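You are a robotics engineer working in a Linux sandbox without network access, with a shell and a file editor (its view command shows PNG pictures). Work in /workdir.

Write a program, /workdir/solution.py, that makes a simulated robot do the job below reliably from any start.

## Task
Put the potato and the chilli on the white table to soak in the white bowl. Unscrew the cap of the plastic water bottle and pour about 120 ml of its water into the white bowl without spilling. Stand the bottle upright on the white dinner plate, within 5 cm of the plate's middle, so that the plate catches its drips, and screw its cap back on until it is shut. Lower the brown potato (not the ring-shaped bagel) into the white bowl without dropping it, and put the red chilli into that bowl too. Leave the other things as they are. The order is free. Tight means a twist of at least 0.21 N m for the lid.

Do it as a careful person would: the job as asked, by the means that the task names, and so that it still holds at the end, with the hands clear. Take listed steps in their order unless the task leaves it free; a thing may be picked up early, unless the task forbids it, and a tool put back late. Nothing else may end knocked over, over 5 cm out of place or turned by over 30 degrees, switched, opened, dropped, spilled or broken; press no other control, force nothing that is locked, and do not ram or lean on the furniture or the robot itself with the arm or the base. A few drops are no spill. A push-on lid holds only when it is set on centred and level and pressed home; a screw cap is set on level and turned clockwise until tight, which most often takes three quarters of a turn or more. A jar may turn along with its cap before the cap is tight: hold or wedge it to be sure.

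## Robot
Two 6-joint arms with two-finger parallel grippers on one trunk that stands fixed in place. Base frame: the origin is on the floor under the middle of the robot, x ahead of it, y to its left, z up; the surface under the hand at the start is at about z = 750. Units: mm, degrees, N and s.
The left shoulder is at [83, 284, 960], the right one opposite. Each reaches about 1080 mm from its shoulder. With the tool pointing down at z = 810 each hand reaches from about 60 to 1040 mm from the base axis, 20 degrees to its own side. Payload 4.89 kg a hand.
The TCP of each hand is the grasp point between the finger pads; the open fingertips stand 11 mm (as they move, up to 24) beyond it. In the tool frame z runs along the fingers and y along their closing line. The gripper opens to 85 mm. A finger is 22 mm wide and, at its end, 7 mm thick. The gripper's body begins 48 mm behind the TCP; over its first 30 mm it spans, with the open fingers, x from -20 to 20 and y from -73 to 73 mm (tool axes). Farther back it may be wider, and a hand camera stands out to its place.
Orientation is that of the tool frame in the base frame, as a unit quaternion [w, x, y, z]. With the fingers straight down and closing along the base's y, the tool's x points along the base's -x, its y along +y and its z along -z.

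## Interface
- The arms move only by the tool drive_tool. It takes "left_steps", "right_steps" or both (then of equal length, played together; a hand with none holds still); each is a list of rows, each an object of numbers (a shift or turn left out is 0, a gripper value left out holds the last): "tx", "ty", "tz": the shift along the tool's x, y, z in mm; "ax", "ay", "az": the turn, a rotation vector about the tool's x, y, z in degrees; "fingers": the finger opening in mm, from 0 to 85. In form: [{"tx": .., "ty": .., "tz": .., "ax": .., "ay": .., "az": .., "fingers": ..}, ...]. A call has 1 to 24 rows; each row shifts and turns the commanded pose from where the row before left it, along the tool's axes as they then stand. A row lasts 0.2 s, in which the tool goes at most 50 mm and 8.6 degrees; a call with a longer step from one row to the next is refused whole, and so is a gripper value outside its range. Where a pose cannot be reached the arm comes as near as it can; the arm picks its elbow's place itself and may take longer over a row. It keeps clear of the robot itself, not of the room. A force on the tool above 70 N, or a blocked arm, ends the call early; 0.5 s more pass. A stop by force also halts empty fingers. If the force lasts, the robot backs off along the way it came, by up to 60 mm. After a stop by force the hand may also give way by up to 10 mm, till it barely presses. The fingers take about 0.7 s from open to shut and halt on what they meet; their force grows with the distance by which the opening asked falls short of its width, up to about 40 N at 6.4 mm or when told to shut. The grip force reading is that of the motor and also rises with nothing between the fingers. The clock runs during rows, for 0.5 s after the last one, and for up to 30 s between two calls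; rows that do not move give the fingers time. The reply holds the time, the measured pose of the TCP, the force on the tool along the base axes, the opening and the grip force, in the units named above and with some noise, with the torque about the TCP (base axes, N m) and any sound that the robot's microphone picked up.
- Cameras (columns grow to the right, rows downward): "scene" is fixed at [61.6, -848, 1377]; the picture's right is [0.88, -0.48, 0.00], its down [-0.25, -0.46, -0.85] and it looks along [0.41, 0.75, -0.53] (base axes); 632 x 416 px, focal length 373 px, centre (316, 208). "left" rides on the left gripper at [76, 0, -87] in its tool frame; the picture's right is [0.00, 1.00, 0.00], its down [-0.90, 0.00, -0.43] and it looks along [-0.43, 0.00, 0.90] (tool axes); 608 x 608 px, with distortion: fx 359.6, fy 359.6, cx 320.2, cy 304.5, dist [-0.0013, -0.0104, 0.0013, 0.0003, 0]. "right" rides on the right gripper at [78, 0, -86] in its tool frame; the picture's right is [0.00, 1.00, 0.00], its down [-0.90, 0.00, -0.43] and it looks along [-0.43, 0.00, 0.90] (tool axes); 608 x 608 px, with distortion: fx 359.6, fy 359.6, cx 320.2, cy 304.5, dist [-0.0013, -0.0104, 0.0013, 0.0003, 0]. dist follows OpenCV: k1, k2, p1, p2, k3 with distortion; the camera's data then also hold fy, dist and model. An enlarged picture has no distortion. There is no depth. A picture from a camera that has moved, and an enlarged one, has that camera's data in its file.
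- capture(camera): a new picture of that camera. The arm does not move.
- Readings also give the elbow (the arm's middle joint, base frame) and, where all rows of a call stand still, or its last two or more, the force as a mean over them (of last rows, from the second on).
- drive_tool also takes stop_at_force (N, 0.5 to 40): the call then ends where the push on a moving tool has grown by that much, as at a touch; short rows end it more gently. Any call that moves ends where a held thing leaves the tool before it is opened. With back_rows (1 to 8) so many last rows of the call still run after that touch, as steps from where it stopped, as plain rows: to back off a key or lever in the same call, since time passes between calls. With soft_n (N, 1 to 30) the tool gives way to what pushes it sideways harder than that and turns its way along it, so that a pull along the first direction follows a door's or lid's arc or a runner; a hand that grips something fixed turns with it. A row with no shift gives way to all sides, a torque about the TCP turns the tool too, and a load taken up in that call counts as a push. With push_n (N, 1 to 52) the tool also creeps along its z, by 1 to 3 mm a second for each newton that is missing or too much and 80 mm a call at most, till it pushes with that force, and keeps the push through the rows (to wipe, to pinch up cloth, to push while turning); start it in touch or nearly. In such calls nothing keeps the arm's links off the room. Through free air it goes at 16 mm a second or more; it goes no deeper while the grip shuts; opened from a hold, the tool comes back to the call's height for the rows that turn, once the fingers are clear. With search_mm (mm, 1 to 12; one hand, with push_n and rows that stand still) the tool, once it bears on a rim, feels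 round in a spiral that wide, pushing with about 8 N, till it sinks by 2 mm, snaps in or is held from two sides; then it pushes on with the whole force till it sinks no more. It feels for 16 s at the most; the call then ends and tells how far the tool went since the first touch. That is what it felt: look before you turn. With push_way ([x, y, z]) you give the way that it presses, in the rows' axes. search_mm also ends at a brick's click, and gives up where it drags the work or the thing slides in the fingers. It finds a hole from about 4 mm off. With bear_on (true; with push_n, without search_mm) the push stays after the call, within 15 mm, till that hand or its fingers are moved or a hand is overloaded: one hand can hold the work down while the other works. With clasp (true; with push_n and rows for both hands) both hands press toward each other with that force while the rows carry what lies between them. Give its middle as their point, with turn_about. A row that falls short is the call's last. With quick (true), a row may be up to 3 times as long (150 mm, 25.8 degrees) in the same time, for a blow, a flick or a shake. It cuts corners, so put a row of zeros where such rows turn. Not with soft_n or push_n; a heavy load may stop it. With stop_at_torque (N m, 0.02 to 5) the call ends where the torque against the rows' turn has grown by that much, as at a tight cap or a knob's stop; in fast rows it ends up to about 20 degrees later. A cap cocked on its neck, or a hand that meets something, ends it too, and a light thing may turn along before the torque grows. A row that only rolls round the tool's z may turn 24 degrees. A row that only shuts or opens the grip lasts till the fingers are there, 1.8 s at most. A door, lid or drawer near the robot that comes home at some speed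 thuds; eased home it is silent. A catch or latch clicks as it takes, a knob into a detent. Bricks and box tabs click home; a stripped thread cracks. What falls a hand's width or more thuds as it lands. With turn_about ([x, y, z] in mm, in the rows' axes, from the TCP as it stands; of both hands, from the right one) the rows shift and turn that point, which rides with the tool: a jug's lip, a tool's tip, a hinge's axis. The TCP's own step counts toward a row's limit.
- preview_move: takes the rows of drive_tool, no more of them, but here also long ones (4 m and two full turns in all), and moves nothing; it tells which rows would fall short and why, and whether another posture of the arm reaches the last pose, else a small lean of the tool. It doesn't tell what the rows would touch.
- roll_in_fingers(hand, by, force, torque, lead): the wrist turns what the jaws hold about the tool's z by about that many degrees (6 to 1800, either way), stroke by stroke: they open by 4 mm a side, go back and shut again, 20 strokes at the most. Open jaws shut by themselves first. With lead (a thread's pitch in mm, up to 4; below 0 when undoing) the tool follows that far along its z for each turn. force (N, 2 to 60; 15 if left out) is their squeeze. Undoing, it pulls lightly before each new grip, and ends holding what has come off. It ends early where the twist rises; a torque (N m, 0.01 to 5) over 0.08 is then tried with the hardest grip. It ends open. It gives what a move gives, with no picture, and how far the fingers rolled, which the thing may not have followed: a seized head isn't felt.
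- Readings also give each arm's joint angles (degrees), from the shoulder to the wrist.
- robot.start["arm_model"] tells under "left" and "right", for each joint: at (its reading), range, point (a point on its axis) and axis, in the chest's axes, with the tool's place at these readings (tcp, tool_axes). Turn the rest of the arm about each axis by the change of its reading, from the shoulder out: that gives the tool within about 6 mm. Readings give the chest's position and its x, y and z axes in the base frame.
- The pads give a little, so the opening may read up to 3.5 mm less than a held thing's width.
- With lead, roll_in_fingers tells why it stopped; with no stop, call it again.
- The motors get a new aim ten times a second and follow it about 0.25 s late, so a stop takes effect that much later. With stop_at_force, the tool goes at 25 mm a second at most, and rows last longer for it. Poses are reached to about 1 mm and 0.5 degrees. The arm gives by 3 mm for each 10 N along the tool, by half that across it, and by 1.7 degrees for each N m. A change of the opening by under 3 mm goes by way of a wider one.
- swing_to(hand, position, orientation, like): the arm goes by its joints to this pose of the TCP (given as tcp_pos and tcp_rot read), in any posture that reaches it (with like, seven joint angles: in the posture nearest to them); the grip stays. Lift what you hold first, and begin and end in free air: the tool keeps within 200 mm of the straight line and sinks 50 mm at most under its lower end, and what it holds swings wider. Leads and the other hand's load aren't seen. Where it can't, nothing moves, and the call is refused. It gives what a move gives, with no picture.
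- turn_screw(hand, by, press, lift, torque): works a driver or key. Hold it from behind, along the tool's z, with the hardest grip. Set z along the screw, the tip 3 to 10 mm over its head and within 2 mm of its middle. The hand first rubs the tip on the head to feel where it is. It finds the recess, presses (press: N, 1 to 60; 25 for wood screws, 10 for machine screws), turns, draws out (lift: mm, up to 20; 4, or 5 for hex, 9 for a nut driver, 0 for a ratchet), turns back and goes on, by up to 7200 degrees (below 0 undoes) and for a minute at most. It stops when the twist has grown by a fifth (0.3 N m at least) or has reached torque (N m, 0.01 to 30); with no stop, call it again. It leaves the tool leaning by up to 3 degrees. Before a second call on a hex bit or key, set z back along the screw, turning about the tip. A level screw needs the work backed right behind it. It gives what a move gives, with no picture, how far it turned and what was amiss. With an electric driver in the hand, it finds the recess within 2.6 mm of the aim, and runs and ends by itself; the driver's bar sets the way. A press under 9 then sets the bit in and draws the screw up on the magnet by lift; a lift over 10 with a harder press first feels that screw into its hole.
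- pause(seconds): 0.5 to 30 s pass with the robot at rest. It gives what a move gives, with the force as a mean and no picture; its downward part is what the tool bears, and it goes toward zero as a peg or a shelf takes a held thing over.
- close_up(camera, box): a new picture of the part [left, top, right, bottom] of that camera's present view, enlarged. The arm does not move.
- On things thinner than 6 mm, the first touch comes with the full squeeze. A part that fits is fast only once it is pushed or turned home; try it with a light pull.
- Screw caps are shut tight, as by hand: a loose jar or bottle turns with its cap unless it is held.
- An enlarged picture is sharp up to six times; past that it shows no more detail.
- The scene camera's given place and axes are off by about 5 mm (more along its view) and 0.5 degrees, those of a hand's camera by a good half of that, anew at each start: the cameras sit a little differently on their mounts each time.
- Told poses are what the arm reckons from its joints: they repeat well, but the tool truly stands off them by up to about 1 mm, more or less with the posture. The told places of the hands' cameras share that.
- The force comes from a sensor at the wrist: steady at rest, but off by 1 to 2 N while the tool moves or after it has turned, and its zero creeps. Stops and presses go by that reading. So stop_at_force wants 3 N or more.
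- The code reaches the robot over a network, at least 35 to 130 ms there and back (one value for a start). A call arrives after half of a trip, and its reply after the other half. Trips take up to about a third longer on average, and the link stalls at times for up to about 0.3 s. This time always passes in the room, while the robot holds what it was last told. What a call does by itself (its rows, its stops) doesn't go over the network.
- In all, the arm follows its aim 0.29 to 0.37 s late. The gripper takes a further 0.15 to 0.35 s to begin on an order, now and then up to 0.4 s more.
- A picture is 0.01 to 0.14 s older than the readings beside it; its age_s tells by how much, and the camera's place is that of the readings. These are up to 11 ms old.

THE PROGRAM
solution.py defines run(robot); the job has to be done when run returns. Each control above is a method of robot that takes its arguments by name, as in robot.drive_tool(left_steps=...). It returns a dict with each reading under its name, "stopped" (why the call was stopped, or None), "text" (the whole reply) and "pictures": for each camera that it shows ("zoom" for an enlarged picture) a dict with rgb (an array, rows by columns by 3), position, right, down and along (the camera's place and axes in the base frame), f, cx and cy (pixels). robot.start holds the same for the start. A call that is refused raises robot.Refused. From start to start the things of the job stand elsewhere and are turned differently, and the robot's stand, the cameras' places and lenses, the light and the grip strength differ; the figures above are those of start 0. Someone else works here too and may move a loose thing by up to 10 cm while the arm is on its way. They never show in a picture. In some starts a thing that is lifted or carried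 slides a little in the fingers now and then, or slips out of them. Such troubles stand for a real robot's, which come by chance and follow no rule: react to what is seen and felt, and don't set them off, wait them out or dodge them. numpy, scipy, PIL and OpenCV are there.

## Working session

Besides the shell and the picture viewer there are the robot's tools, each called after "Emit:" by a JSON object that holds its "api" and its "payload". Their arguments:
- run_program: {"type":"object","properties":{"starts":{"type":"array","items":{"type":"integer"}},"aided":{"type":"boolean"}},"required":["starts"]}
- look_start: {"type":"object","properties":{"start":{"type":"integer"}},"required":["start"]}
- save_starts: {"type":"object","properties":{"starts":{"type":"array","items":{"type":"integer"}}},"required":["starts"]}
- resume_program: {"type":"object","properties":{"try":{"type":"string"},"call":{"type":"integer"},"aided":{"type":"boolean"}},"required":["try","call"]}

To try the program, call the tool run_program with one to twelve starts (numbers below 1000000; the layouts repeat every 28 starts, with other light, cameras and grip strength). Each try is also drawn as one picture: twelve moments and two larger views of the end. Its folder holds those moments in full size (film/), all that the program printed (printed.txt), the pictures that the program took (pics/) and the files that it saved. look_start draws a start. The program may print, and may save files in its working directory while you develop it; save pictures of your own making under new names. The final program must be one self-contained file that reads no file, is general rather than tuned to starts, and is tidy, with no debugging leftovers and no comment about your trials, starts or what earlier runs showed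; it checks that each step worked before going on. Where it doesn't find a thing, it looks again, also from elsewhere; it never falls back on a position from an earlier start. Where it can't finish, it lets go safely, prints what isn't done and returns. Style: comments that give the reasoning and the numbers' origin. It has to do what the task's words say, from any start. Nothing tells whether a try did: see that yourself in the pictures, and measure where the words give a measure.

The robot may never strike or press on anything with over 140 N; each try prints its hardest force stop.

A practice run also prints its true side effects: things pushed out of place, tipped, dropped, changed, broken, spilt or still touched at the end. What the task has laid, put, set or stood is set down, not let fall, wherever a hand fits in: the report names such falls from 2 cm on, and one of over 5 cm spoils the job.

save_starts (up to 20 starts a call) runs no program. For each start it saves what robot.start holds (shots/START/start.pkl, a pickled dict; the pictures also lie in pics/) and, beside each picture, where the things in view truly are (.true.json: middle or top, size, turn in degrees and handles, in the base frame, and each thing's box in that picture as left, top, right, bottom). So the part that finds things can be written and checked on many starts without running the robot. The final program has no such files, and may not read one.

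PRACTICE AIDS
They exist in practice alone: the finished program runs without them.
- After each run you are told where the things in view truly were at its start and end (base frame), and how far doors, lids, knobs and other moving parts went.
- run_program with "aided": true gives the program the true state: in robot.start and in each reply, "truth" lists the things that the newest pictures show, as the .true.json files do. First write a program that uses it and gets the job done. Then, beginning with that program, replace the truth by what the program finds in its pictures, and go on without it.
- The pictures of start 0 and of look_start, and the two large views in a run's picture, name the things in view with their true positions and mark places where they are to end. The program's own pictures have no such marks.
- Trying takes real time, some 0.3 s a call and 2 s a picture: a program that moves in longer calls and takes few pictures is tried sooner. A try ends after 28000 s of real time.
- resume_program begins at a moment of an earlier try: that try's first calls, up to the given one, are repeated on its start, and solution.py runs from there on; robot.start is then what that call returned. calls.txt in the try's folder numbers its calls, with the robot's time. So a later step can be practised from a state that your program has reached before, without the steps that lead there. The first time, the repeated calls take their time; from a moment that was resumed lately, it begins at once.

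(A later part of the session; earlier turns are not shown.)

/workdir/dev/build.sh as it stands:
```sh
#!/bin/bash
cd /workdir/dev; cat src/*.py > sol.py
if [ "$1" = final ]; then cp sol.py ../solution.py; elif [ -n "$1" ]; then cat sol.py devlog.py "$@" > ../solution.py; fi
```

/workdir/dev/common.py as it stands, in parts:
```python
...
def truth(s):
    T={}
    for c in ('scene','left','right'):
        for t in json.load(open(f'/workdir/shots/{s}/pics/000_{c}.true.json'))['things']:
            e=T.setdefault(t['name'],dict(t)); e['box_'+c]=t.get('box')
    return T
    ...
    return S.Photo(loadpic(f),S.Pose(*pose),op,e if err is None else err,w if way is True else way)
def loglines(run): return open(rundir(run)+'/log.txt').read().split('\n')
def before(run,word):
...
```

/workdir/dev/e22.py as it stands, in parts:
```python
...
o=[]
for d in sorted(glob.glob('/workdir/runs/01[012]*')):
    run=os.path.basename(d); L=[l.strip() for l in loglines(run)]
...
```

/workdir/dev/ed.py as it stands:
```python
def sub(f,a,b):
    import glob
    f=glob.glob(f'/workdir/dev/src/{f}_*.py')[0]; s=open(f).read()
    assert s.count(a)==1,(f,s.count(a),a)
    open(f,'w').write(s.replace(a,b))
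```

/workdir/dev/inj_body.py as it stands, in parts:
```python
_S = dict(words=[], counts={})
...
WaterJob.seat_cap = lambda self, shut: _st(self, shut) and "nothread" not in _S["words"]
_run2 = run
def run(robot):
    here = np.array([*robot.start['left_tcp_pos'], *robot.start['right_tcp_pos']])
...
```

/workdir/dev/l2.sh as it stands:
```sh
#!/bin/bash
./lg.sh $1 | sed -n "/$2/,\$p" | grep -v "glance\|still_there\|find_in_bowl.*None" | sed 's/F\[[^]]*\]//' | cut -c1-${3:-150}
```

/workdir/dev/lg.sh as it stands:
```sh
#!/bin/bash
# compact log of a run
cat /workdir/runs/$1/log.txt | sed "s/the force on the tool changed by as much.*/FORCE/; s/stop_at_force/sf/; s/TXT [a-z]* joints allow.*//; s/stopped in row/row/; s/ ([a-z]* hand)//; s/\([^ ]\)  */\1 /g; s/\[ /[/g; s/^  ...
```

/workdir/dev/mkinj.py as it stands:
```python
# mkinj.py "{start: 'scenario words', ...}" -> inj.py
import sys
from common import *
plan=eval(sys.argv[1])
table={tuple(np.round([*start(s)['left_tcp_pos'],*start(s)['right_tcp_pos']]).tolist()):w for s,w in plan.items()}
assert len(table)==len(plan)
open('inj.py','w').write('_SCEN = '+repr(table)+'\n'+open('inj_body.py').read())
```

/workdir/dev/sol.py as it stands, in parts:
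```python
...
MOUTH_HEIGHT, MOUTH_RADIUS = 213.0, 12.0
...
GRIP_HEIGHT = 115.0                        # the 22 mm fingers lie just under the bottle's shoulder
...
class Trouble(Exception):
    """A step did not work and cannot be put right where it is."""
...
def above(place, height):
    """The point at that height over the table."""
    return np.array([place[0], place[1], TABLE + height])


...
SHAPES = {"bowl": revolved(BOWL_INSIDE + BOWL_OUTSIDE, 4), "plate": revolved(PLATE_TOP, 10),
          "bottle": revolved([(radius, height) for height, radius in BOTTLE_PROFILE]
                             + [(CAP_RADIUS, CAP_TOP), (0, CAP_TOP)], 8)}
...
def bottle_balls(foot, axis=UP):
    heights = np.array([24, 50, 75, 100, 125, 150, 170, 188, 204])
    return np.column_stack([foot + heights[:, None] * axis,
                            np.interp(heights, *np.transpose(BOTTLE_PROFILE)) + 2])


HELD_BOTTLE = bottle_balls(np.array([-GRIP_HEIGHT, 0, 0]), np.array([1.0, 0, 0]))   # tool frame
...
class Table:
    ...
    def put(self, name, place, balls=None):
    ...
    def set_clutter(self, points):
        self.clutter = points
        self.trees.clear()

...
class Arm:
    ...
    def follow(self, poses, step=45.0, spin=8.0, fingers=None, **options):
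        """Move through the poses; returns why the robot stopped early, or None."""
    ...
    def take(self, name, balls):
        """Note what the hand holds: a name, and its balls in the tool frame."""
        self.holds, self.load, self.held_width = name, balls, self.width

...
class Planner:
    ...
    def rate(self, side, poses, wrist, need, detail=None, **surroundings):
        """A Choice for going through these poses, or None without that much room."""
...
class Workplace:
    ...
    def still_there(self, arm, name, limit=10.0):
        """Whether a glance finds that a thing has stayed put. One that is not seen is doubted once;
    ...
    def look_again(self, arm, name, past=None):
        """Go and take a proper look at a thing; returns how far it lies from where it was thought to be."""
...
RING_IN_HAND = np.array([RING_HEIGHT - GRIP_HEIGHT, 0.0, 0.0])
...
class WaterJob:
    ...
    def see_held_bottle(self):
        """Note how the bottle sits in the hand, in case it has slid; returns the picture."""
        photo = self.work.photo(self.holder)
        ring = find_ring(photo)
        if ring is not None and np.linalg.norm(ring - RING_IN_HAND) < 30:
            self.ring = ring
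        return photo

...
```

Emit:
{"api": "run_program", "payload": {"starts": [0,14,13,6,8,16,17,18], "aided": true}}

```text
start 0: the program ran to its end; ended at 276 s after 123 calls; force stops 0; side effects: none; picture: runs/014_start0/film.png
truly, at the start (base frame, mm): still water bottle middle [357.0, 205.0, 856.0], turned -78.0 degrees; cereal bowl middle [453.0, 35.0, 784.0], turned -34.0 degrees; dinner plate middle [436.0, -365.0, 762.0], turned 175.0 degrees; potato middle [686.0, 133.0, 774.0], turned 163.0 degrees; chilli middle [1008.0, 22.0, 759.0], turned 137.0 degrees; lid middle [357.0, 205.0, 960.0], turned -78.0 degrees
truly, at the end (base frame, mm): still water bottle middle [430.0, -365.0, 863.0], turned -96.0 degrees; cereal bowl middle [453.0, 35.0, 784.0], turned -34.0 degrees; dinner plate middle [436.0, -365.0, 762.0], turned 175.0 degrees; potato middle [686.0, 133.0, 774.0], turned 163.0 degrees; chilli middle [1008.0, 22.0, 759.0], turned 137.0 degrees; lid middle [430.0, -365.0, 966.0], turned -38.0 degrees
truly, parts that move: laptop lid turns from 0 (shut) to 125 (open) degrees: 108.1 at the start, 108.1 to 108.1 on the way, 108.1 at the end
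['noveg', 'mv_bottle:(80,55)', 'mv_bowl:(-70,60)', 'mv_plate:(60,-75)']
calls 123 wall 779 = water_left 369.5 = water_left 283.9 = water_left 254.8

start 14: the program ran to its end; ended at 250 s after 115 calls; force stops 0; side effects: none; picture: runs/014_start14/film.png
truly, at the start (base frame, mm): still water bottle middle [586.0, 6.0, 856.0], turned -92.0 degrees; cereal bowl middle [737.0, 4.0, 784.0], turned 59.0 degrees; dinner plate middle [644.0, -292.0, 762.0], turned 75.0 degrees; potato middle [881.0, 264.0, 774.0], turned 107.0 degrees; chilli middle [1024.0, 190.0, 759.0], turned -145.0 degrees; lid middle [586.0, 6.0, 960.0], turned -92.0 degrees; wide usb plug middle [746.0, 388.0, 753.0], turned -140.0 degrees
truly, at the end (base frame, mm): still water bottle middle [639.0, -289.0, 863.0], turned -122.0 degrees; cereal bowl middle [737.0, 4.0, 784.0], turned 59.0 degrees; dinner plate middle [644.0, -292.0, 762.0], turned 75.0 degrees; potato middle [881.0, 264.0, 774.0], turned 107.0 degrees; chilli middle [1024.0, 190.0, 759.0], turned -145.0 degrees; lid middle [639.0, -289.0, 966.0], turned -64.0 degrees
['noveg', 'mv_bottle:(-90,-35)', 'mv_bowl:(90,-30)', 'mv_plate:(-95,10)']
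calls 115 wall 727 = water_left 361.9 = water_left 268.6 = water_left 239.5

start 13: the program ran to its end; ended at 288 s after 124 calls; force stops 0; side effects: none; picture: runs/014_start13/film.png
truly, at the start (base frame, mm): still water bottle middle [409.0, 242.0, 856.0], turned -104.0 degrees; cereal bowl middle [584.0, -79.0, 784.0], turned 3.0 degrees; dinner plate middle [470.0, -335.0, 762.0], turned -105.0 degrees; potato middle [706.0, 275.0, 774.0], turned 100.0 degrees; chilli middle [908.0, 114.0, 759.0], turned -12.0 degrees; lid middle [409.0, 242.0, 960.0], turned -104.0 degrees; wide usb plug middle [596.0, 338.0, 753.0], turned -140.0 degrees; banana middle [795.0, -108.0, 766.0]
truly, at the end (base frame, mm): still water bottle middle [473.0, -337.0, 863.0], turned 176.0 degrees; cereal bowl middle [584.0, -79.0, 784.0], turned 3.0 degrees; dinner plate middle [470.0, -335.0, 762.0], turned -105.0 degrees; potato middle [706.0, 275.0, 774.0], turned 100.0 degrees; chilli middle [908.0, 114.0, 759.0], turned -12.0 degrees; lid middle [473.0, -337.0, 966.0], turned -125.0 degrees; wide usb plug middle [596.0, 338.0, 753.0], turned -140.0 degrees
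truly, parts that move: laptop lid turns from 0 (shut) to 125 (open) degrees: 108.1 at the start, 108.1 to 108.1 on the way, 108.1 at the end; laptop power button slides from 0 (shut) to 2 (open) mm: -0 at the start, -0 to -0 on the way, -0 at the end
['noveg', 'mv_bottle:(25,15)', 'mv_bowl:(-30,-20)', 'mv_plate:(30,90)']
calls 124 wall 838 = water_left 364.9 = water_left 273.2 = water_left 247.2

start 6: the program ran to its end; ended at 279 s after 135 calls; force stops 0; side effects: none; picture: runs/014_start6/film.png
truly, at the start (base frame, mm): still water bottle middle [482.0, 413.0, 856.0], turned -44.0 degrees; cereal bowl middle [492.0, 256.0, 784.0], turned 68.0 degrees; dinner plate middle [555.0, -259.0, 762.0], turned 135.0 degrees; potato middle [848.0, 337.0, 774.0], turned -40.0 degrees; chilli middle [1013.0, 185.0, 759.0], turned 22.0 degrees; lid middle [482.0, 413.0, 960.0], turned -44.0 degrees; wide usb plug middle [696.0, 438.0, 753.0], turned -140.0 degrees; cross screwdriver middle [760.0, 610.0, 765.0], turned 8.0 degrees
truly, at the end (base frame, mm): still water bottle middle [552.0, -259.0, 863.0], turned -115.0 degrees; cereal bowl middle [492.0, 256.0, 784.0], turned 68.0 degrees; dinner plate middle [555.0, -259.0, 762.0], turned 135.0 degrees; potato middle [848.0, 337.0, 774.0], turned -40.0 degrees; chilli middle [1013.0, 185.0, 759.0], turned 22.0 degrees; lid middle [552.0, -259.0, 966.0], turned 36.0 degrees
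['noveg', 'slip_cap@2']
calls 134 wall 840 = water_left 364.2 = water_left 279.3 = water_left 245.7

start 8: the program ran to its end; ended at 442 s after 227 calls; force stops 0; side effects: cold water bottle tipped; spilled 172 ml or g; something was spilt; picture: runs/014_start8/film.png
truly, at the start (base frame, mm): still water bottle middle [329.0, 15.0, 856.0], turned 122.0 degrees; cereal bowl middle [594.0, 126.0, 784.0], turned -71.0 degrees; dinner plate middle [608.0, -351.0, 762.0], turned 180.0 degrees; potato middle [464.0, 292.0, 774.0], turned 35.0 degrees; chilli middle [946.0, -55.0, 759.0], turned 92.0 degrees; lid middle [329.0, 15.0, 960.0], turned 122.0 degrees; banana middle [795.0, -108.0, 766.0]; wide usb plug middle [596.0, 338.0, 753.0], turned -140.0 degrees
truly, at the end (base frame, mm): cereal bowl middle [596.0, 131.0, 784.0], turned -75.0 degrees; dinner plate middle [608.0, -351.0, 762.0], turned 180.0 degrees; potato middle [464.0, 292.0, 774.0], turned 35.0 degrees; chilli middle [946.0, -55.0, 759.0], turned 92.0 degrees; lid middle [667.0, -255.0, 779.0], turned -139.0 degrees
truly, parts that move: laptop lid turns from 0 (shut) to 125 (open) degrees: 108.1 at the start, 108.1 to 108.1 on the way, 108.1 at the end
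['noveg', 'low_slip@4:1']
Not done: shutting the bottle, standing it on the plate (the bottle is no longer to be seen).
calls 227 wall 2576 = water_left 368.7 = water_left 282.4 = water_left 251.0

start 16: the program ran to its end; ended at 246 s after 118 calls; force stops 0; side effects: none; picture: runs/014_start16/film.png
truly, at the start (base frame, mm): still water bottle middle [590.0, 322.0, 856.0], turned -158.0 degrees; cereal bowl middle [510.0, 33.0, 784.0], turned 144.0 degrees; dinner plate middle [586.0, -285.0, 762.0], turned 140.0 degrees; potato middle [741.0, 310.0, 774.0], turned 172.0 degrees; chilli middle [725.0, 36.0, 759.0], turned 16.0 degrees; lid middle [590.0, 322.0, 960.0], turned -158.0 degrees; wide usb plug middle [696.0, 388.0, 753.0], turned -140.0 degrees
truly, at the end (base frame, mm): still water bottle middle [585.0, -287.0, 863.0], turned 142.0 degrees; cereal bowl middle [516.0, 39.0, 784.0], turned 144.0 degrees; dinner plate middle [586.0, -285.0, 762.0], turned 140.0 degrees; potato middle [741.0, 310.0, 774.0], turned 172.0 degrees; chilli middle [725.0, 36.0, 759.0], turned 16.0 degrees; lid middle [585.0, -287.0, 966.0], turned -159.0 degrees
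truly, parts that move: laptop power button slides from 0 (shut) to 2 (open) mm: -0 at the start, -0 to -0 on the way, -0 at the end
['noveg', 'slide@2:26']
calls 118 wall 775 = water_left 365.7 = water_left 278.5 = water_left 250.2

start 17: the program ran to its end; ended at 292 s after 166 calls; force stops 0; side effects: cold water bottle tipped; picture: runs/014_start17/film.png
truly, at the start (base frame, mm): still water bottle middle [702.0, 302.0, 856.0], turned 2.0 degrees; cereal bowl middle [586.0, 107.0, 784.0], turned 120.0 degrees; dinner plate middle [793.0, -335.0, 762.0], turned 105.0 degrees; potato middle [1043.0, 211.0, 774.0], turned 1.0 degrees; chilli middle [827.0, 72.0, 759.0], turned 132.0 degrees; lid middle [702.0, 302.0, 960.0], turned 2.0 degrees
truly, at the end (base frame, mm): still water bottle middle [841.0, 253.0, 782.0], turned 71.0 degrees; cereal bowl middle [586.0, 107.0, 784.0], turned 120.0 degrees; dinner plate middle [793.0, -335.0, 762.0], turned 105.0 degrees; potato middle [1043.0, 211.0, 774.0], turned 1.0 degrees; chilli middle [827.0, 72.0, 759.0], turned 132.0 degrees
truly, parts that move: laptop power button slides from 0 (shut) to 2 (open) mm: -0 at the start, -0 to -0 on the way, -0 at the end
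['noveg', 'low_slip:70']
Not done: pouring the water (0 ml are in the bowl), standing it on the plate (the bottle is no longer to be seen).
calls 166 wall 477

start 18: the program ran to its end; ended at 700 s after 361 calls; force stops 0; side effects: cold water bottle tipped; picture: runs/014_start18/film.png
truly, at the start (base frame, mm): still water bottle middle [539.0, 395.0, 856.0], turned 73.0 degrees; cereal bowl middle [504.0, 35.0, 784.0], turned 156.0 degrees; dinner plate middle [642.0, -304.0, 762.0], turned -64.0 degrees; potato middle [802.0, 207.0, 774.0], turned 176.0 degrees; chilli middle [725.0, 93.0, 759.0], turned 124.0 degrees; lid middle [539.0, 395.0, 960.0], turned 73.0 degrees; wide usb plug middle [746.0, 388.0, 753.0], turned -140.0 degrees; cross screwdriver middle [810.0, 560.0, 765.0], turned 8.0 degrees
truly, at the end (base frame, mm): still water bottle middle [698.0, 424.0, 782.0], turned 99.0 degrees; cereal bowl middle [504.0, 35.0, 784.0], turned 156.0 degrees; dinner plate middle [642.0, -304.0, 762.0], turned -64.0 degrees; potato middle [802.0, 207.0, 774.0], turned 176.0 degrees; chilli middle [725.0, 93.0, 759.0], turned 124.0 degrees
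truly, parts that move: laptop power button slides from 0 (shut) to 2 (open) mm: -0 at the start, -0 to -0 on the way, -0 at the end
['noveg', 'low_slip:115']
Not done: pouring the water (0 ml are in the bowl), standing it on the plate (no hand reaches the bottle, the bowl and the plate).
calls 361 wall 989
```

```bash
cd /workdir/dev && for s in 8 17 18; do ./l2.sh 014_start$s INJECT | grep -v "^!!\|^> do" | head -14; done; ./l2.sh 014_start16 INJECT | head -42
```

```text
** INJECT low_slip@4:1
#67 drive r2 t143 w548 p[536. 21.6 981.6]  g63.2/37.0 
#68 drive r2 t145 w590 p[536. 21.6 981.8]  g84.0/0.1 TXT heard: thud
#69 drive r2 t147 w704 p[536. 21.6 981.8]  g0.0/30.6 TXT heard: thud, thud
> free_slipped_bottle
> release_bottle
#70 drive r2 t149 w731 p[536. 21.6 981.8]  g85.1/0.0 
#71 drive r6 t151 w762 p[609.2 -20.9 982.1]  g85.1/0.0 
#72 captu r t151 w782 [bottle 1063 -386 32 90 y157] [bowl 596 131 784 0 y-75]
= find_ring [57.8 122.6 203.3]
> take_bottle
#73 drive l9 t157 w815 p[600.1 480.3 1150.9]  g31.3/37.4 
#74 drive r5 t159 w844 p[572.2 -47.4 1150.8]  g85.1/0.0 
#75 swing r t163 w866 p[429.5 131.9 1150.4]  g85.1/0.1 
** INJECT low_slip:70
#20 drive l3 t36 w66 p[704.6 302.4 934.4]  g62.2/39.3 
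#21 drive l2 t38 w69 p[704.4 302.4 934.7]  g82.5/0.0 TXT heard: thud
#22 drive l2 t40 w71 p[704.4 302.4 934.7]  g0.0/31.8 
> free_slipped_bottle
> release_bottle
#23 drive l2 t42 w73 p[704.4 302.4 934.7]  g85.1/0.1 
#24 drive l6 t44 w76 p[624.9 273.4 935.2]  g85.1/0.0 
#25 captu l t44 w78 [bottle 841 253 782 90 y71] [lid 939 219 782 90 y71]
= find_ring None
> look_again right bottle
#26 drive r12 t48 w81 p[642.8 196. 1247.1]  g85.1/0.1 
#27 captu r t48 w83
= locate bottle None
** INJECT low_slip:115
#20 drive l4 t39 w74 p[542.2 399.1 980.3]  g61.6/34.1 
#21 drive l2 t41 w78 p[541.9 398.8 980.2]  g82.1/0.1 TXT heard: thud, thud
#22 drive l2 t43 w81 p[541.9 398.8 980.2]  g0.0/27.1 
> free_slipped_bottle
> release_bottle
#23 drive l2 t45 w83 p[541.9 398.9 980.1]  g85.1/0.0 
#24 drive l6 t47 w85 p[468.2 356.1 980.4]  g85.1/0.1 
#25 captu l t47 w87 [bottle 698 424 782 90 y99] [lid 800 441 782 90 y99]
= find_ring None
> look_again right bottle
#26 drive r13 t50 w91 p[541.6 207. 1206. ]  g85.1/0.1 
#27 captu r t50 w92
= locate bottle None
** INJECT slide@2:26
#44 drive l2 t95 w204 p[586.4 -286.5 872.8]  g76.7/0.0 
#45 drive l2 t96 w207 p[586.4 -286.4 899.3]  g76.7/0.2 
#46 drive l2 t98 w212 p[586.4 -286.4 899.4]  g63.4/34.8 
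#47 drive r23 t105 w229 p[450.9 -480.4 1150.4]  g31.7/34.7 
#48 drive l12 t108 w234 p[478.9 -88.2 980.7]  g63.4/34.8 
> look_again right bowl
#49 drive r22 t114 w247 p[676. -64.6 1019.7]  g31.7/35.2 
#50 captu r t114 w248 [bottle 478 -88 944 0 y167] [lid 666 -59 1006 40 y104]
= locate bowl [512.8 33.3]
= look_again 3.0
= get_ready_to_pour (-15, -1, 127.0)
> tip (-15, -1, 127.0) 76.3 85.5
#51 captu l t114 w251
= find_ring [56.9 0.1 -1.2]
#52 drive l15 t118 w261 p[488.2 -61.6 905.6]  g63.4/34.5 
#53 captu r t118 w262 [bottle 479 -92 887 60 y166]
= locate bowl [513.2 33.1]
#54 drive l4 t120 w266 p[487.2 -62.7 866.3]  g63.4/34.8 
#55 captu r t120 w267 [bottle 477 -96 854 70 y166] [bowl 511 34 790 11 y144]
= locate bowl None
#56 drive l16 t124 w276 p[488.3 -61.7 980.5]  g63.4/34.5 
= tip False
> get_ready_to_pour
#57 drive l2 t125 w280 p[487.5 -62.6 980.7]  g63.4/34.4 
> look_again right bowl
#58 drive r3 t128 w286 p[618.5 -28.3 1060.2]  g31.7/35.2 
#59 captu r t128 w287 [bottle 487 -63 944 0 y167] [bowl 516 39 784 0 y144] [lid 612 -25 1045 25 y109]
= locate bowl [518.1 39.7]
= look_again 8.2
#60 drive l2 t130 w291 p[493. -56.5 979.5]  g63.4/34.3 
> look_again right bowl
#61 drive r2 t132 w295 p[623.3 -21.7 1060.1]  g31.7/34.6 
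#62 captu r t132 w297 [bottle 492 -56 944 0 y167] [lid 617 -18 1044 25 y109]
= locate bowl [518.5 39.9]
= look_again 0.4
= get_ready_to_pour (-15, -1, 157.0)
> tip (-15, -1, 157.0) 76.3 85.5
#63 captu l t132 w299
= find_ring [56.8 0.4 -0. ]
#64 drive l14 t136 w305 p[492.6 -54.9 925.2]  g63.4/34.6 
#65 captu r t136 w306 [bottle 483 -85 907 59 y166]
```

```bash
cd /workdir/dev && cat > p3.py <<'EOF'
from ed import sub
sub(4,'''HELD_BOTTLE = bottle_balls(np.array([-GRIP_HEIGHT, 0, 0]), np.array([1.0, 0, 0]))   # tool frame
''','''def held_bottle_balls(mouth):
    """The bottle in the holder's tool frame, where it stands along x with its mouth at that point."""
    return bottle_balls(mouth - (MOUTH_HEIGHT, 0, 0), np.array([1.0, 0, 0]))
''')
sub(6,'''                choice = self.rate(side, poses, wrist, 12, pour, opening=63, load=HELD_BOTTLE,
                                   without=("bottle",))''','''                choice = self.rate(side, poses, wrist, 12, pour, opening=63,
                                   load=held_bottle_balls(mouth), without=("bottle",))''')
sub(8,'self.holder.take("bottle", HELD_BOTTLE)','''self.ring = RING_IN_HAND
        self.holder.take("bottle", held_bottle_balls(self.mouth))''')
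sub(8,'''np.linalg.norm(ring - RING_IN_HAND) < 30:
            self.ring = ring
''','''np.linalg.norm(ring - RING_IN_HAND) < 40:
            self.ring = ring
        if self.holder.holds:
            self.holder.load = held_bottle_balls(self.mouth)
''')
sub(8,'''    def stand_bottle(self, for_cap):''','''    def has_slid(self):
        """Whether the bottle has moved in the hand since the last look at it."""
        before = self.ring
        self.see_held_bottle()
        return np.linalg.norm((self.ring - before)[:2]) > 5          # the depth is seen less well

    def stand_bottle(self, for_cap):''')
sub(8,'''            if self.work.look_again(self.capper, "bowl", past=choice.postures) < 8:
                return choice.detail
        raise Trouble("the bowl does not stay in one place")''','''            moved = self.work.look_again(self.capper, "bowl", past=choice.postures)
            if not self.has_slid() and moved < 8:
                return choice.detail
        raise Trouble("the bowl or the bottle does not stay in place")''')
sub(8,'''        self.see_held_bottle()
        lead_in =''','''        lead_in =''')
sub(8,'''        # The bowl is checked before the hand sinks below its rim, and before the water runs.''','''        # Bowl and bottle are checked before the hand sinks below the rim, and before the water runs.''')
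sub(8,'''                    or not self.work.still_there(self.capper, "bowl")):
                holder.follow(lead_in[last - 2::-1], step=25, spin=5)
                return False
        self.see_held_bottle()
''','''                    or not self.work.still_there(self.capper, "bowl") or self.has_slid()):
                holder.follow(lead_in[last - 2::-1], step=25, spin=5)
                return False
''')
sub(8,'''        for _ in range(5):
            if self.enough_poured:
                return
''','''        for _ in range(7):
            if self.enough_poured:
                return
''')
EOF
python p3.py && ./build.sh && python - <<'EOF'
from common import *
import re
print({k:v for k,v in truth(0)['still water bottle'].items() if not k.startswith('box')})
D=[]
for d in sorted(glob.glob('/workdir/runs/01[012]*')):
    L=[l.strip() for l in open(d+'/log.txt')]
    for i,l in enumerate(L):
        if l.startswith('> tip'):
            j=next(k for k in range(i,len(L)) if L[k].startswith(('= tip','> water_left')))
            r=[x for x in L[i:j] if 'find_ring' in x]
            if len(r)==2 and all('[' in x for x in r): D.append(np.subtract(*[np.array(x[x.index('[')+1:-1].split(),float) for x in r[::-1]]))
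            else: print(d,r)
D=np.array(D); print(len(D),D.min(0),D.max(0),D.std(0), np.sort(np.hypot(*D[:,:2].T))[-8:],np.sort(D[:,2])[-8:])
EOF
```

```text
{'name': 'still water bottle', 'centre': [357.0, 205.0, 856.0], 'size': [64.0, 64.0, 213.0], 'yaw': -78.0, 'tilt': 0, 'foot_top_z': [750.0, 963.0]}
75 [-1.2 -1.9 -0.7] [1.7 1.8 8. ] [0.6 1.  2.7] [1.7 1.7 1.8 1.9 1.9 2.  2.  2.2] [6.6 6.7 6.8 6.9 6.9 7.2 7.6 8. ]
```

```bash
cd /workdir/dev && python - <<'EOF'
s=open('inj_body.py').read()
s=s.replace("_run2 = run\n","""_loc = Workplace.locate
def _loc2(self, name, *a):
    w = [x for x in _S['words'] if x.startswith('spill')]
    if name == 'bowl' and w and any(a.holds == 'cap' for a in self.arms):
        if 'real' not in _S:
            _S['real'] = 1; self.table.set_clutter(np.vstack([self.table.clutter, SHAPES['bowl'] + above(self.table.places['bowl'], 0)]))
        self.table.put('bowl', np.array(eval(w[0][6:]), float)); return True
    return _loc(self, name, *a)
Workplace.locate = _loc2
_run2 = run
""")
open('inj_body.py','w').write(s)
EOF
python mkinj.py "{
10:'noveg spill:(530,20)',
16:'noveg slide@2:26',
4:'noveg slide@2:14',
7:'noveg slide@1:20'}" && ./build.sh inj.py && python mock.py "[1]"
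```

```text
 1 left t=143 cpu 13 | z 798 t=169 cpu 20 | z 840 t=198 cpu 32 swings 0 gap 46 
```

Emit:
{"api": "run_program", "payload": {"starts": [10,16,4,7], "aided": true}}

```text
start 10: the program ran to its end; ended at 243 s after 109 calls; force stops 0; side effects: spilled 111 ml or g; something was spilt; picture: runs/015_start10/film.png
truly, at the start (base frame, mm): still water bottle middle [501.0, 154.0, 856.0], turned -129.0 degrees; cereal bowl middle [754.0, 16.0, 784.0], turned 168.0 degrees; dinner plate middle [754.0, -248.0, 762.0], turned -171.0 degrees; potato middle [1002.0, 249.0, 774.0], turned -106.0 degrees; chilli middle [680.0, 155.0, 759.0], turned 160.0 degrees; lid middle [501.0, 154.0, 960.0], turned -129.0 degrees; wide usb plug middle [746.0, 388.0, 753.0], turned -140.0 degrees
truly, at the end (base frame, mm): still water bottle middle [752.0, -251.0, 863.0], turned -166.0 degrees; cereal bowl middle [754.0, 16.0, 784.0], turned 168.0 degrees; dinner plate middle [754.0, -248.0, 762.0], turned -171.0 degrees; potato middle [1002.0, 249.0, 774.0], turned -106.0 degrees; chilli middle [680.0, 155.0, 759.0], turned 160.0 degrees
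['noveg', 'spill:(530,20)']
calls 109 wall 771 = water_left 364.9 = water_left 281.6 = water_left 249.5

start 16: the program ran to its end; ended at 227 s after 112 calls; force stops 0; side effects: none; picture: runs/015_start16/film.png
truly, at the start (base frame, mm): still water bottle middle [590.0, 322.0, 856.0], turned -158.0 degrees; cereal bowl middle [510.0, 33.0, 784.0], turned 144.0 degrees; dinner plate middle [586.0, -285.0, 762.0], turned 140.0 degrees; potato middle [741.0, 310.0, 774.0], turned 172.0 degrees; chilli middle [725.0, 36.0, 759.0], turned 16.0 degrees; lid middle [590.0, 322.0, 960.0], turned -158.0 degrees; wide usb plug middle [696.0, 388.0, 753.0], turned -140.0 degrees
truly, at the end (base frame, mm): still water bottle middle [585.0, -287.0, 863.0], turned 142.0 degrees; cereal bowl middle [510.0, 33.0, 784.0], turned 144.0 degrees; dinner plate middle [586.0, -285.0, 762.0], turned 140.0 degrees; potato middle [741.0, 310.0, 774.0], turned 172.0 degrees; chilli middle [725.0, 36.0, 759.0], turned 16.0 degrees; lid middle [585.0, -287.0, 966.0], turned -160.0 degrees
truly, parts that move: laptop power button slides from 0 (shut) to 2 (open) mm: -0 at the start, -0 to -0 on the way, -0 at the end
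['noveg', 'slide@2:26']
calls 112 wall 699 = water_left 363.4 = water_left 259.4 = water_left 236.5

start 4: the program ran to its end; ended at 238 s after 116 calls; force stops 0; side effects: none; picture: runs/015_start4/film.png
truly, at the start (base frame, mm): still water bottle middle [550.0, 79.0, 856.0], turned -89.0 degrees; cereal bowl middle [711.0, -59.0, 784.0], turned -113.0 degrees; dinner plate middle [603.0, -368.0, 762.0], turned 19.0 degrees; potato middle [605.0, 237.0, 774.0], turned -13.0 degrees; chilli middle [947.0, 12.0, 759.0], turned -2.0 degrees; lid middle [550.0, 79.0, 960.0], turned -89.0 degrees
truly, at the end (base frame, mm): still water bottle middle [600.0, -366.0, 863.0], turned -139.0 degrees; cereal bowl middle [711.0, -59.0, 784.0], turned -113.0 degrees; dinner plate middle [603.0, -368.0, 762.0], turned 19.0 degrees; potato middle [605.0, 237.0, 774.0], turned -13.0 degrees; chilli middle [947.0, 12.0, 759.0], turned -2.0 degrees; lid middle [600.0, -366.0, 966.0], turned -79.0 degrees
['noveg', 'slide@2:14']
calls 115 wall 768 = water_left 364.2 = water_left 270.1 = water_left 247.9

start 7: the program ran to its end; ended at 240 s after 109 calls; force stops 0; side effects: none; picture: runs/015_start7/film.png
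truly, at the start (base frame, mm): still water bottle middle [642.0, 369.0, 856.0], turned 126.0 degrees; cereal bowl middle [691.0, -30.0, 784.0], turned 0.0 degrees; dinner plate middle [721.0, -279.0, 762.0], turned 10.0 degrees; potato middle [832.0, 241.0, 774.0], turned -110.0 degrees; chilli middle [891.0, -10.0, 759.0], turned -163.0 degrees; lid middle [642.0, 369.0, 960.0], turned 126.0 degrees; wide usb plug middle [796.0, 338.0, 753.0], turned -140.0 degrees; cross screwdriver middle [860.0, 510.0, 765.0], turned 8.0 degrees
truly, at the end (base frame, mm): still water bottle middle [718.0, -277.0, 863.0], turned 57.0 degrees; cereal bowl middle [691.0, -30.0, 784.0], turned 0.0 degrees; dinner plate middle [721.0, -279.0, 762.0], turned 10.0 degrees; potato middle [832.0, 241.0, 774.0], turned -110.0 degrees; chilli middle [891.0, -10.0, 759.0], turned -163.0 degrees; lid middle [718.0, -277.0, 966.0], turned 116.0 degrees
truly, parts that move: laptop power button slides from 0 (shut) to 2 (open) mm: -0 at the start, -0 to -0 on the way, -0 at the end
['noveg', 'slide@1:20']
calls 109 wall 737 = water_left 364.2 = water_left 270.1 = water_left 247.2
```

```bash
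cd /workdir/dev && cat > p4.py <<'EOF'
from ed import sub
sub(1,'''MOUTH_HEIGHT, MOUTH_RADIUS =''','''CAPACITY_SHARE = 0.96                      # calibration: ml held for each ml that this profile encloses
MOUTH_HEIGHT, MOUTH_RADIUS =''')
sub(4,'''    return 0.25e-3 * np.sum(radii ** 2 * (np.arccos(-fill) + fill * np.sqrt(1 - fill ** 2)))''','''    areas = radii ** 2 * (np.arccos(-fill) + fill * np.sqrt(1 - fill ** 2))
    return CAPACITY_SHARE * 0.25 * areas.sum() / 1000''')
sub(4,'sends 7.8 ml/s','sends 7.5 ml/s'); sub(4,'0.05 * 7.8 *','0.05 * 7.5 *')
EOF
python p4.py && ./build.sh && python -m pyflakes sol.py; awk 'length>105{print FILENAME":"FNR": "length}' src/*.py | wc -l; awk 'length>108{print FILENAME":"FNR": "$0}' src/*.py; python - <<'EOF'
import ast,re,collections
s=open('sol.py').read(); t=ast.parse(s); c=collections.Counter(re.findall(r'\w+',s))
names={n.name for n in ast.walk(t) if isinstance(n,(ast.FunctionDef,ast.ClassDef))}|{n.id for n in ast.walk(t) if isinstance(n,ast.Name) and isinstance(n.ctx,ast.Store)}|{n.attr for n in ast.walk(t) if isinstance(n,ast.Attribute) and isinstance(n.ctx,ast.Store)}|{a.name for n in ast.walk(t) if isinstance(n,(ast.Import,ast.ImportFrom)) for a in n.names}
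print('unused',[n for n in names if c[n]<2])
for f in ast.walk(t):
    if isinstance(f,ast.FunctionDef):
        ld={n.id for n in ast.walk(f) if isinstance(n,ast.Name) and isinstance(n.ctx,ast.Load)}
        st={n.id for n in ast.walk(f) if isinstance(n,ast.Name) and isinstance(n.ctx,ast.Store)}|{a.arg for a in f.args.args}
        if st-ld-{'_'}: print(f.name,st-ld-{'_'})
EOF
```

```text
25
src/6_plan.py:40:     return [Pose(end.point + left * rise * UP, pointing_level(pour.yaw) @ turn("z", pour.way * share * tilt))
src/6_plan.py:65:                 folded + 10, min(self.table.room(balls, without), np.min(large[:, 2] - large[:, 3]) - TABLE),
src/6_plan.py:197:             spots, width, openings = [(balls[:, :3].mean(0), balls[-2:].sum(0) - balls[:2].sum(0), 0)], 60, (OPEN, 74)
src/6_plan.py:204:                 spots, (0, 180), (0, -15, 15), (0, -10, 10, -20, 20, -30, 30, -40, 40), (0, -10, 10, -20, 20)):
src/6_plan.py:267:         return 40 * (len(load) > 0 and (not over_table or apart(pose.point, self.table.places["bowl"]) < 110))
src/6_plan.py:272:         for yaw, lean, distance in itertools.product(range(-150, 181, 30), (-10, 10, 25, 40), (400, 520, 640)):
src/7_work.py:112:             goal = posture(arm.side, Pose(MIRROR[arm.side] @ above((x, -y), height), pointing_down(0, lean)), 1)
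src/9_veg.py:107:         for force in (3, 6):                                         # a light touch high up may be only noise
unused ['numpy']
travel {'self'}
python3.13: No module named pyflakes
```

```bash
cd /workdir/dev && awk 'length>100{print substr(FILENAME,5,1)":"FNR": "$0}' src/*.py
```

```text
1:31: CAPACITY_SHARE = 0.96                      # calibration: ml held for each ml that this profile encloses
3:190:     """The middle of the bowl or the plate, or None. Where it is expected, less of its rim will do."""
3:196:     if score[best] < 0.35:                                           # shadows and other things stay below
3:311:         inside = np.max([np.linalg.norm(each - bowl, axis=2) for each in (grid.places, at_rim)], 0) < 68
3:312:         footprint = grid.places[inside & (photo.sample(points, photo.masks[name] & photo.clear)[0] > 0.5)]
3:314:     share = len(best) / (0.75 * SIZES[name][0] * SIZES[name][1])     # the other thing may hide much of it
3:341:         for label in np.flatnonzero((stats[:, cv2.CC_STAT_TOP] > 0) & (stats[:, cv2.CC_STAT_WIDTH] > 30)):
3:362:         for tall, over, trust in ((4.3, 0, 1), (13, 9.8, 0.3), (19, 7.5, 0.3)):  # ring, cap, or both
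3:443:     solid[heights > 85] &= solid[heights < 40].any(0)                # what is tall stands on something
4:27:     """The bottle in the holder's tool frame, where it stands along x with its mouth at that point."""
4:166:                    + [gap(balls, shape) for name, shape in self.balls.items() if name not in without])
5:9:     """The pose with its joint angles, if it is clear of their ends and of the wrist's singularity."""
5:29:     efforts = [max(np.linalg.norm(b.point - a.point) / step, angle_between(a.axes, b.axes) / spin, 1e-6)
5:67:         self.aim = self.pose               # rows go on from the commanded pose, not the measured one
5:77:         return Pose(np.array(self.reading("tcp_pos"), float), Rotation.from_quat([x, y, z, w]).as_matrix())
5:146:         self.link.call("drive_tool", **{f"{self.side}_steps": [{"fingers": float(min(opening, OPEN))}, {}]})
6:7: CAP_GRIP = CAP_TOP + 10.0                  # the TCP's height with the fingertips at the cap's lower edge
6:9: CAP_WIND = 150.0                           # the last joint's angle before screwing: 315 degrees to go
6:23:     return 0.15 * np.abs(joints_a - joints_b).max() + 25 * (wrist_of(joints_a) != wrist_of(joints_b))
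6:30:     short = LIP_SHORT_OF_MIDDLE + np.clip(80 - tilt, 0, 20)          # keeps the lower knuckle off the rim
6:40:     return [Pose(end.point + left * rise * UP, pointing_level(pour.yaw) @ turn("z", pour.way * share * tilt))
6:59:         """The least room in these postures: to the arm itself, to the table and to the other arm."""
6:63:             large = balls[balls[:, 3] > 40]                          # fingers and loads may touch the table
6:65:                 folded + 10, min(self.table.room(balls, without), np.min(large[:, 2] - large[:, 3]) - TABLE),
6:82:         strain = max(max(30 - joint_room(p.joints), 0) + max(40 - abs(p.joints[4]), 0) for p in postures)
6:91:             poses = [shifted(behind, (OVER_BOTTLE - GRIP_HEIGHT) * UP), behind, between(behind, at, 0.5),
6:145:         spots = sorted(cells[(np.round(cells / 8) % 10 == 0).all(1)], key=lambda c: apart(c, fallback))
6:149:             well_on_table = np.sum(np.linalg.norm(cells - spot, axis=1) < 48) > 0.95 * np.pi * 6 ** 2
6:153:                           for stand in self.with_capper(side, self.bottle_stands(side, wrist, spot))]
6:197:             spots, width, openings = [(balls[:, :3].mean(0), balls[-2:].sum(0) - balls[:2].sum(0), 0)], 60, (OPEN, 74)
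6:198:         else:                                                        # it is bent: take its way at the spot
6:199:             spots = [(balls[k, :3], balls[k + 1] - balls[k - 1], 6 * abs(k - 4)) for k in range(2, 7)]
6:204:                 spots, (0, 180), (0, -15, 15), (0, -10, 10, -20, 20, -30, 30, -40, 40), (0, -10, 10, -20, 20)):
6:217:                 choice = self.rate(side, [backed_off(at, VEGETABLE_HOVER), backed_off(at, 35), at], 1, -6,
6:224:         """Ways to lay the held thing into the bowl, as deep as it goes: far over it, over it, in it.
6:245:                            + [heap_overlap(part, each) for each in heap for part in (thing, fingers)])
6:267:         return 40 * (len(load) > 0 and (not over_table or apart(pose.point, self.table.places["bowl"]) < 110))
6:272:         for yaw, lean, distance in itertools.product(range(-150, 181, 30), (-10, 10, 25, 40), (400, 520, 640)):
6:274:             # 10 degrees ahead of the tool's z is the middle of the view that the fingers leave free.
6:283:                     yield choice._replace(cost=choice.cost + 80 * hidden + 0.03 * distance + 0.2 * lean
6:290:             choice = self.rate(side, [Pose(point, pointing_down(bearing(point - shoulder(side))))], 1, 40,
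6:305:         def free(leg):                     # an end may be close to things, but the leg must lead away
7:17:         self.doubted = {}                  # by name: the place at which a glance last missed a thing
7:28:         return self.plan.route(arm.side, arm.posture, goal, opening=arm.width, load=arm.load, others=others)
7:31:         """Follow a route. Returns False if it turns the wrist over and the robot won't do so there."""
7:58:                 if route and not self.park(partner, self.body(arm, [*itertools.chain(*route), *then])):
7:77:                  if toward is None or self.plan.route(arm.side, park.postures[0], toward, **surroundings)]
7:101:             found = (name in SIZES and "bowl" in places and find_in_bowl(photos, places["bowl"], name)
7:109:         """Pictures by each arm from these spots. An arm that is busy with a load stays where it is."""
7:112:             goal = posture(arm.side, Pose(MIRROR[arm.side] @ above((x, -y), height), pointing_down(0, lean)), 1)
7:116:             elif gap(self.body(arm, [goal]), others) < 40 or not self.go_to_any(arm, [Choice(0, [goal])]):
7:123:         start = {arm: self.photo(arm, self.link.robot.start["pictures"][arm.side]) for arm in self.arms}
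7:161:         reach = 150 + RIMS.get(name, (40,))[0]                       # it may have been moved by 100 mm
7:175:         """Go and take a proper look at a thing; returns how far it lies from where it was thought to be."""
8:8: TIGHT = 0.40                               # N m: well over the 0.21 asked, and less than the holder resists
8:10: # Half a degree of tilt makes 10 ml, so the first pour stops short and shows how far the tilt is off.
8:24:         self.over_ring = np.zeros(3)       # from the ring, as the holder sees it, to the capper's TCP
8:25:         self.shut_gap = None               # between the ring and the cap, before that was first turned
8:34:             ("shutting the bottle", self.shut), ("standing it on the plate", self.on_plate)) if not done)
8:62:             if self.capped:                                          # it is loose or askew: begin anew
8:73:         self.on_plate = apart(self.work.place_of("bottle"), self.table.places["plate"]) < NEAR_MIDDLE
8:78:         """Leave the bottle standing, shut and on the plate if that can be, and the cap beside it."""
8:89:                                                  self.plan.loose_cap_grips(self.capper.side, spot)]):
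8:103:         self.holder, self.grip = min(plans, key=lambda plan: plan[1].cost + 0.2 * plan[0].effort(plan[1]))
8:128:                 at = Pose(np.append(self.table.places["bottle"], holder.aim.point[2]), holder.aim.axes)
8:224:         """Bring the capper over the standing bottle; returns the point at which it grips the cap."""
8:281:         # The two arms disagree by a mm or two. Here the cap is right over the neck: note by how much.
8:339:         # Bowl and bottle are checked before the hand sinks below the rim, and before the water runs.
8:346:                    or holder.follow([pour_pose(pour, bowl, tilt, self.mouth)], spin=0.2 * POUR_RATE))
8:361:         # The thread has to hold the cap before the fingers first open, so they begin with one long turn.
9:45:                 if all(angle_between(at.axes, axes) > 90 for axes in rated):     # like grips fare alike
9:46:                     drop = cheapest(self.plan.bowl_drops(arm.side, self.load_at(at), opening, at.axes))
9:107:         for force in (3, 6):                                         # a light touch high up may be only noise
```

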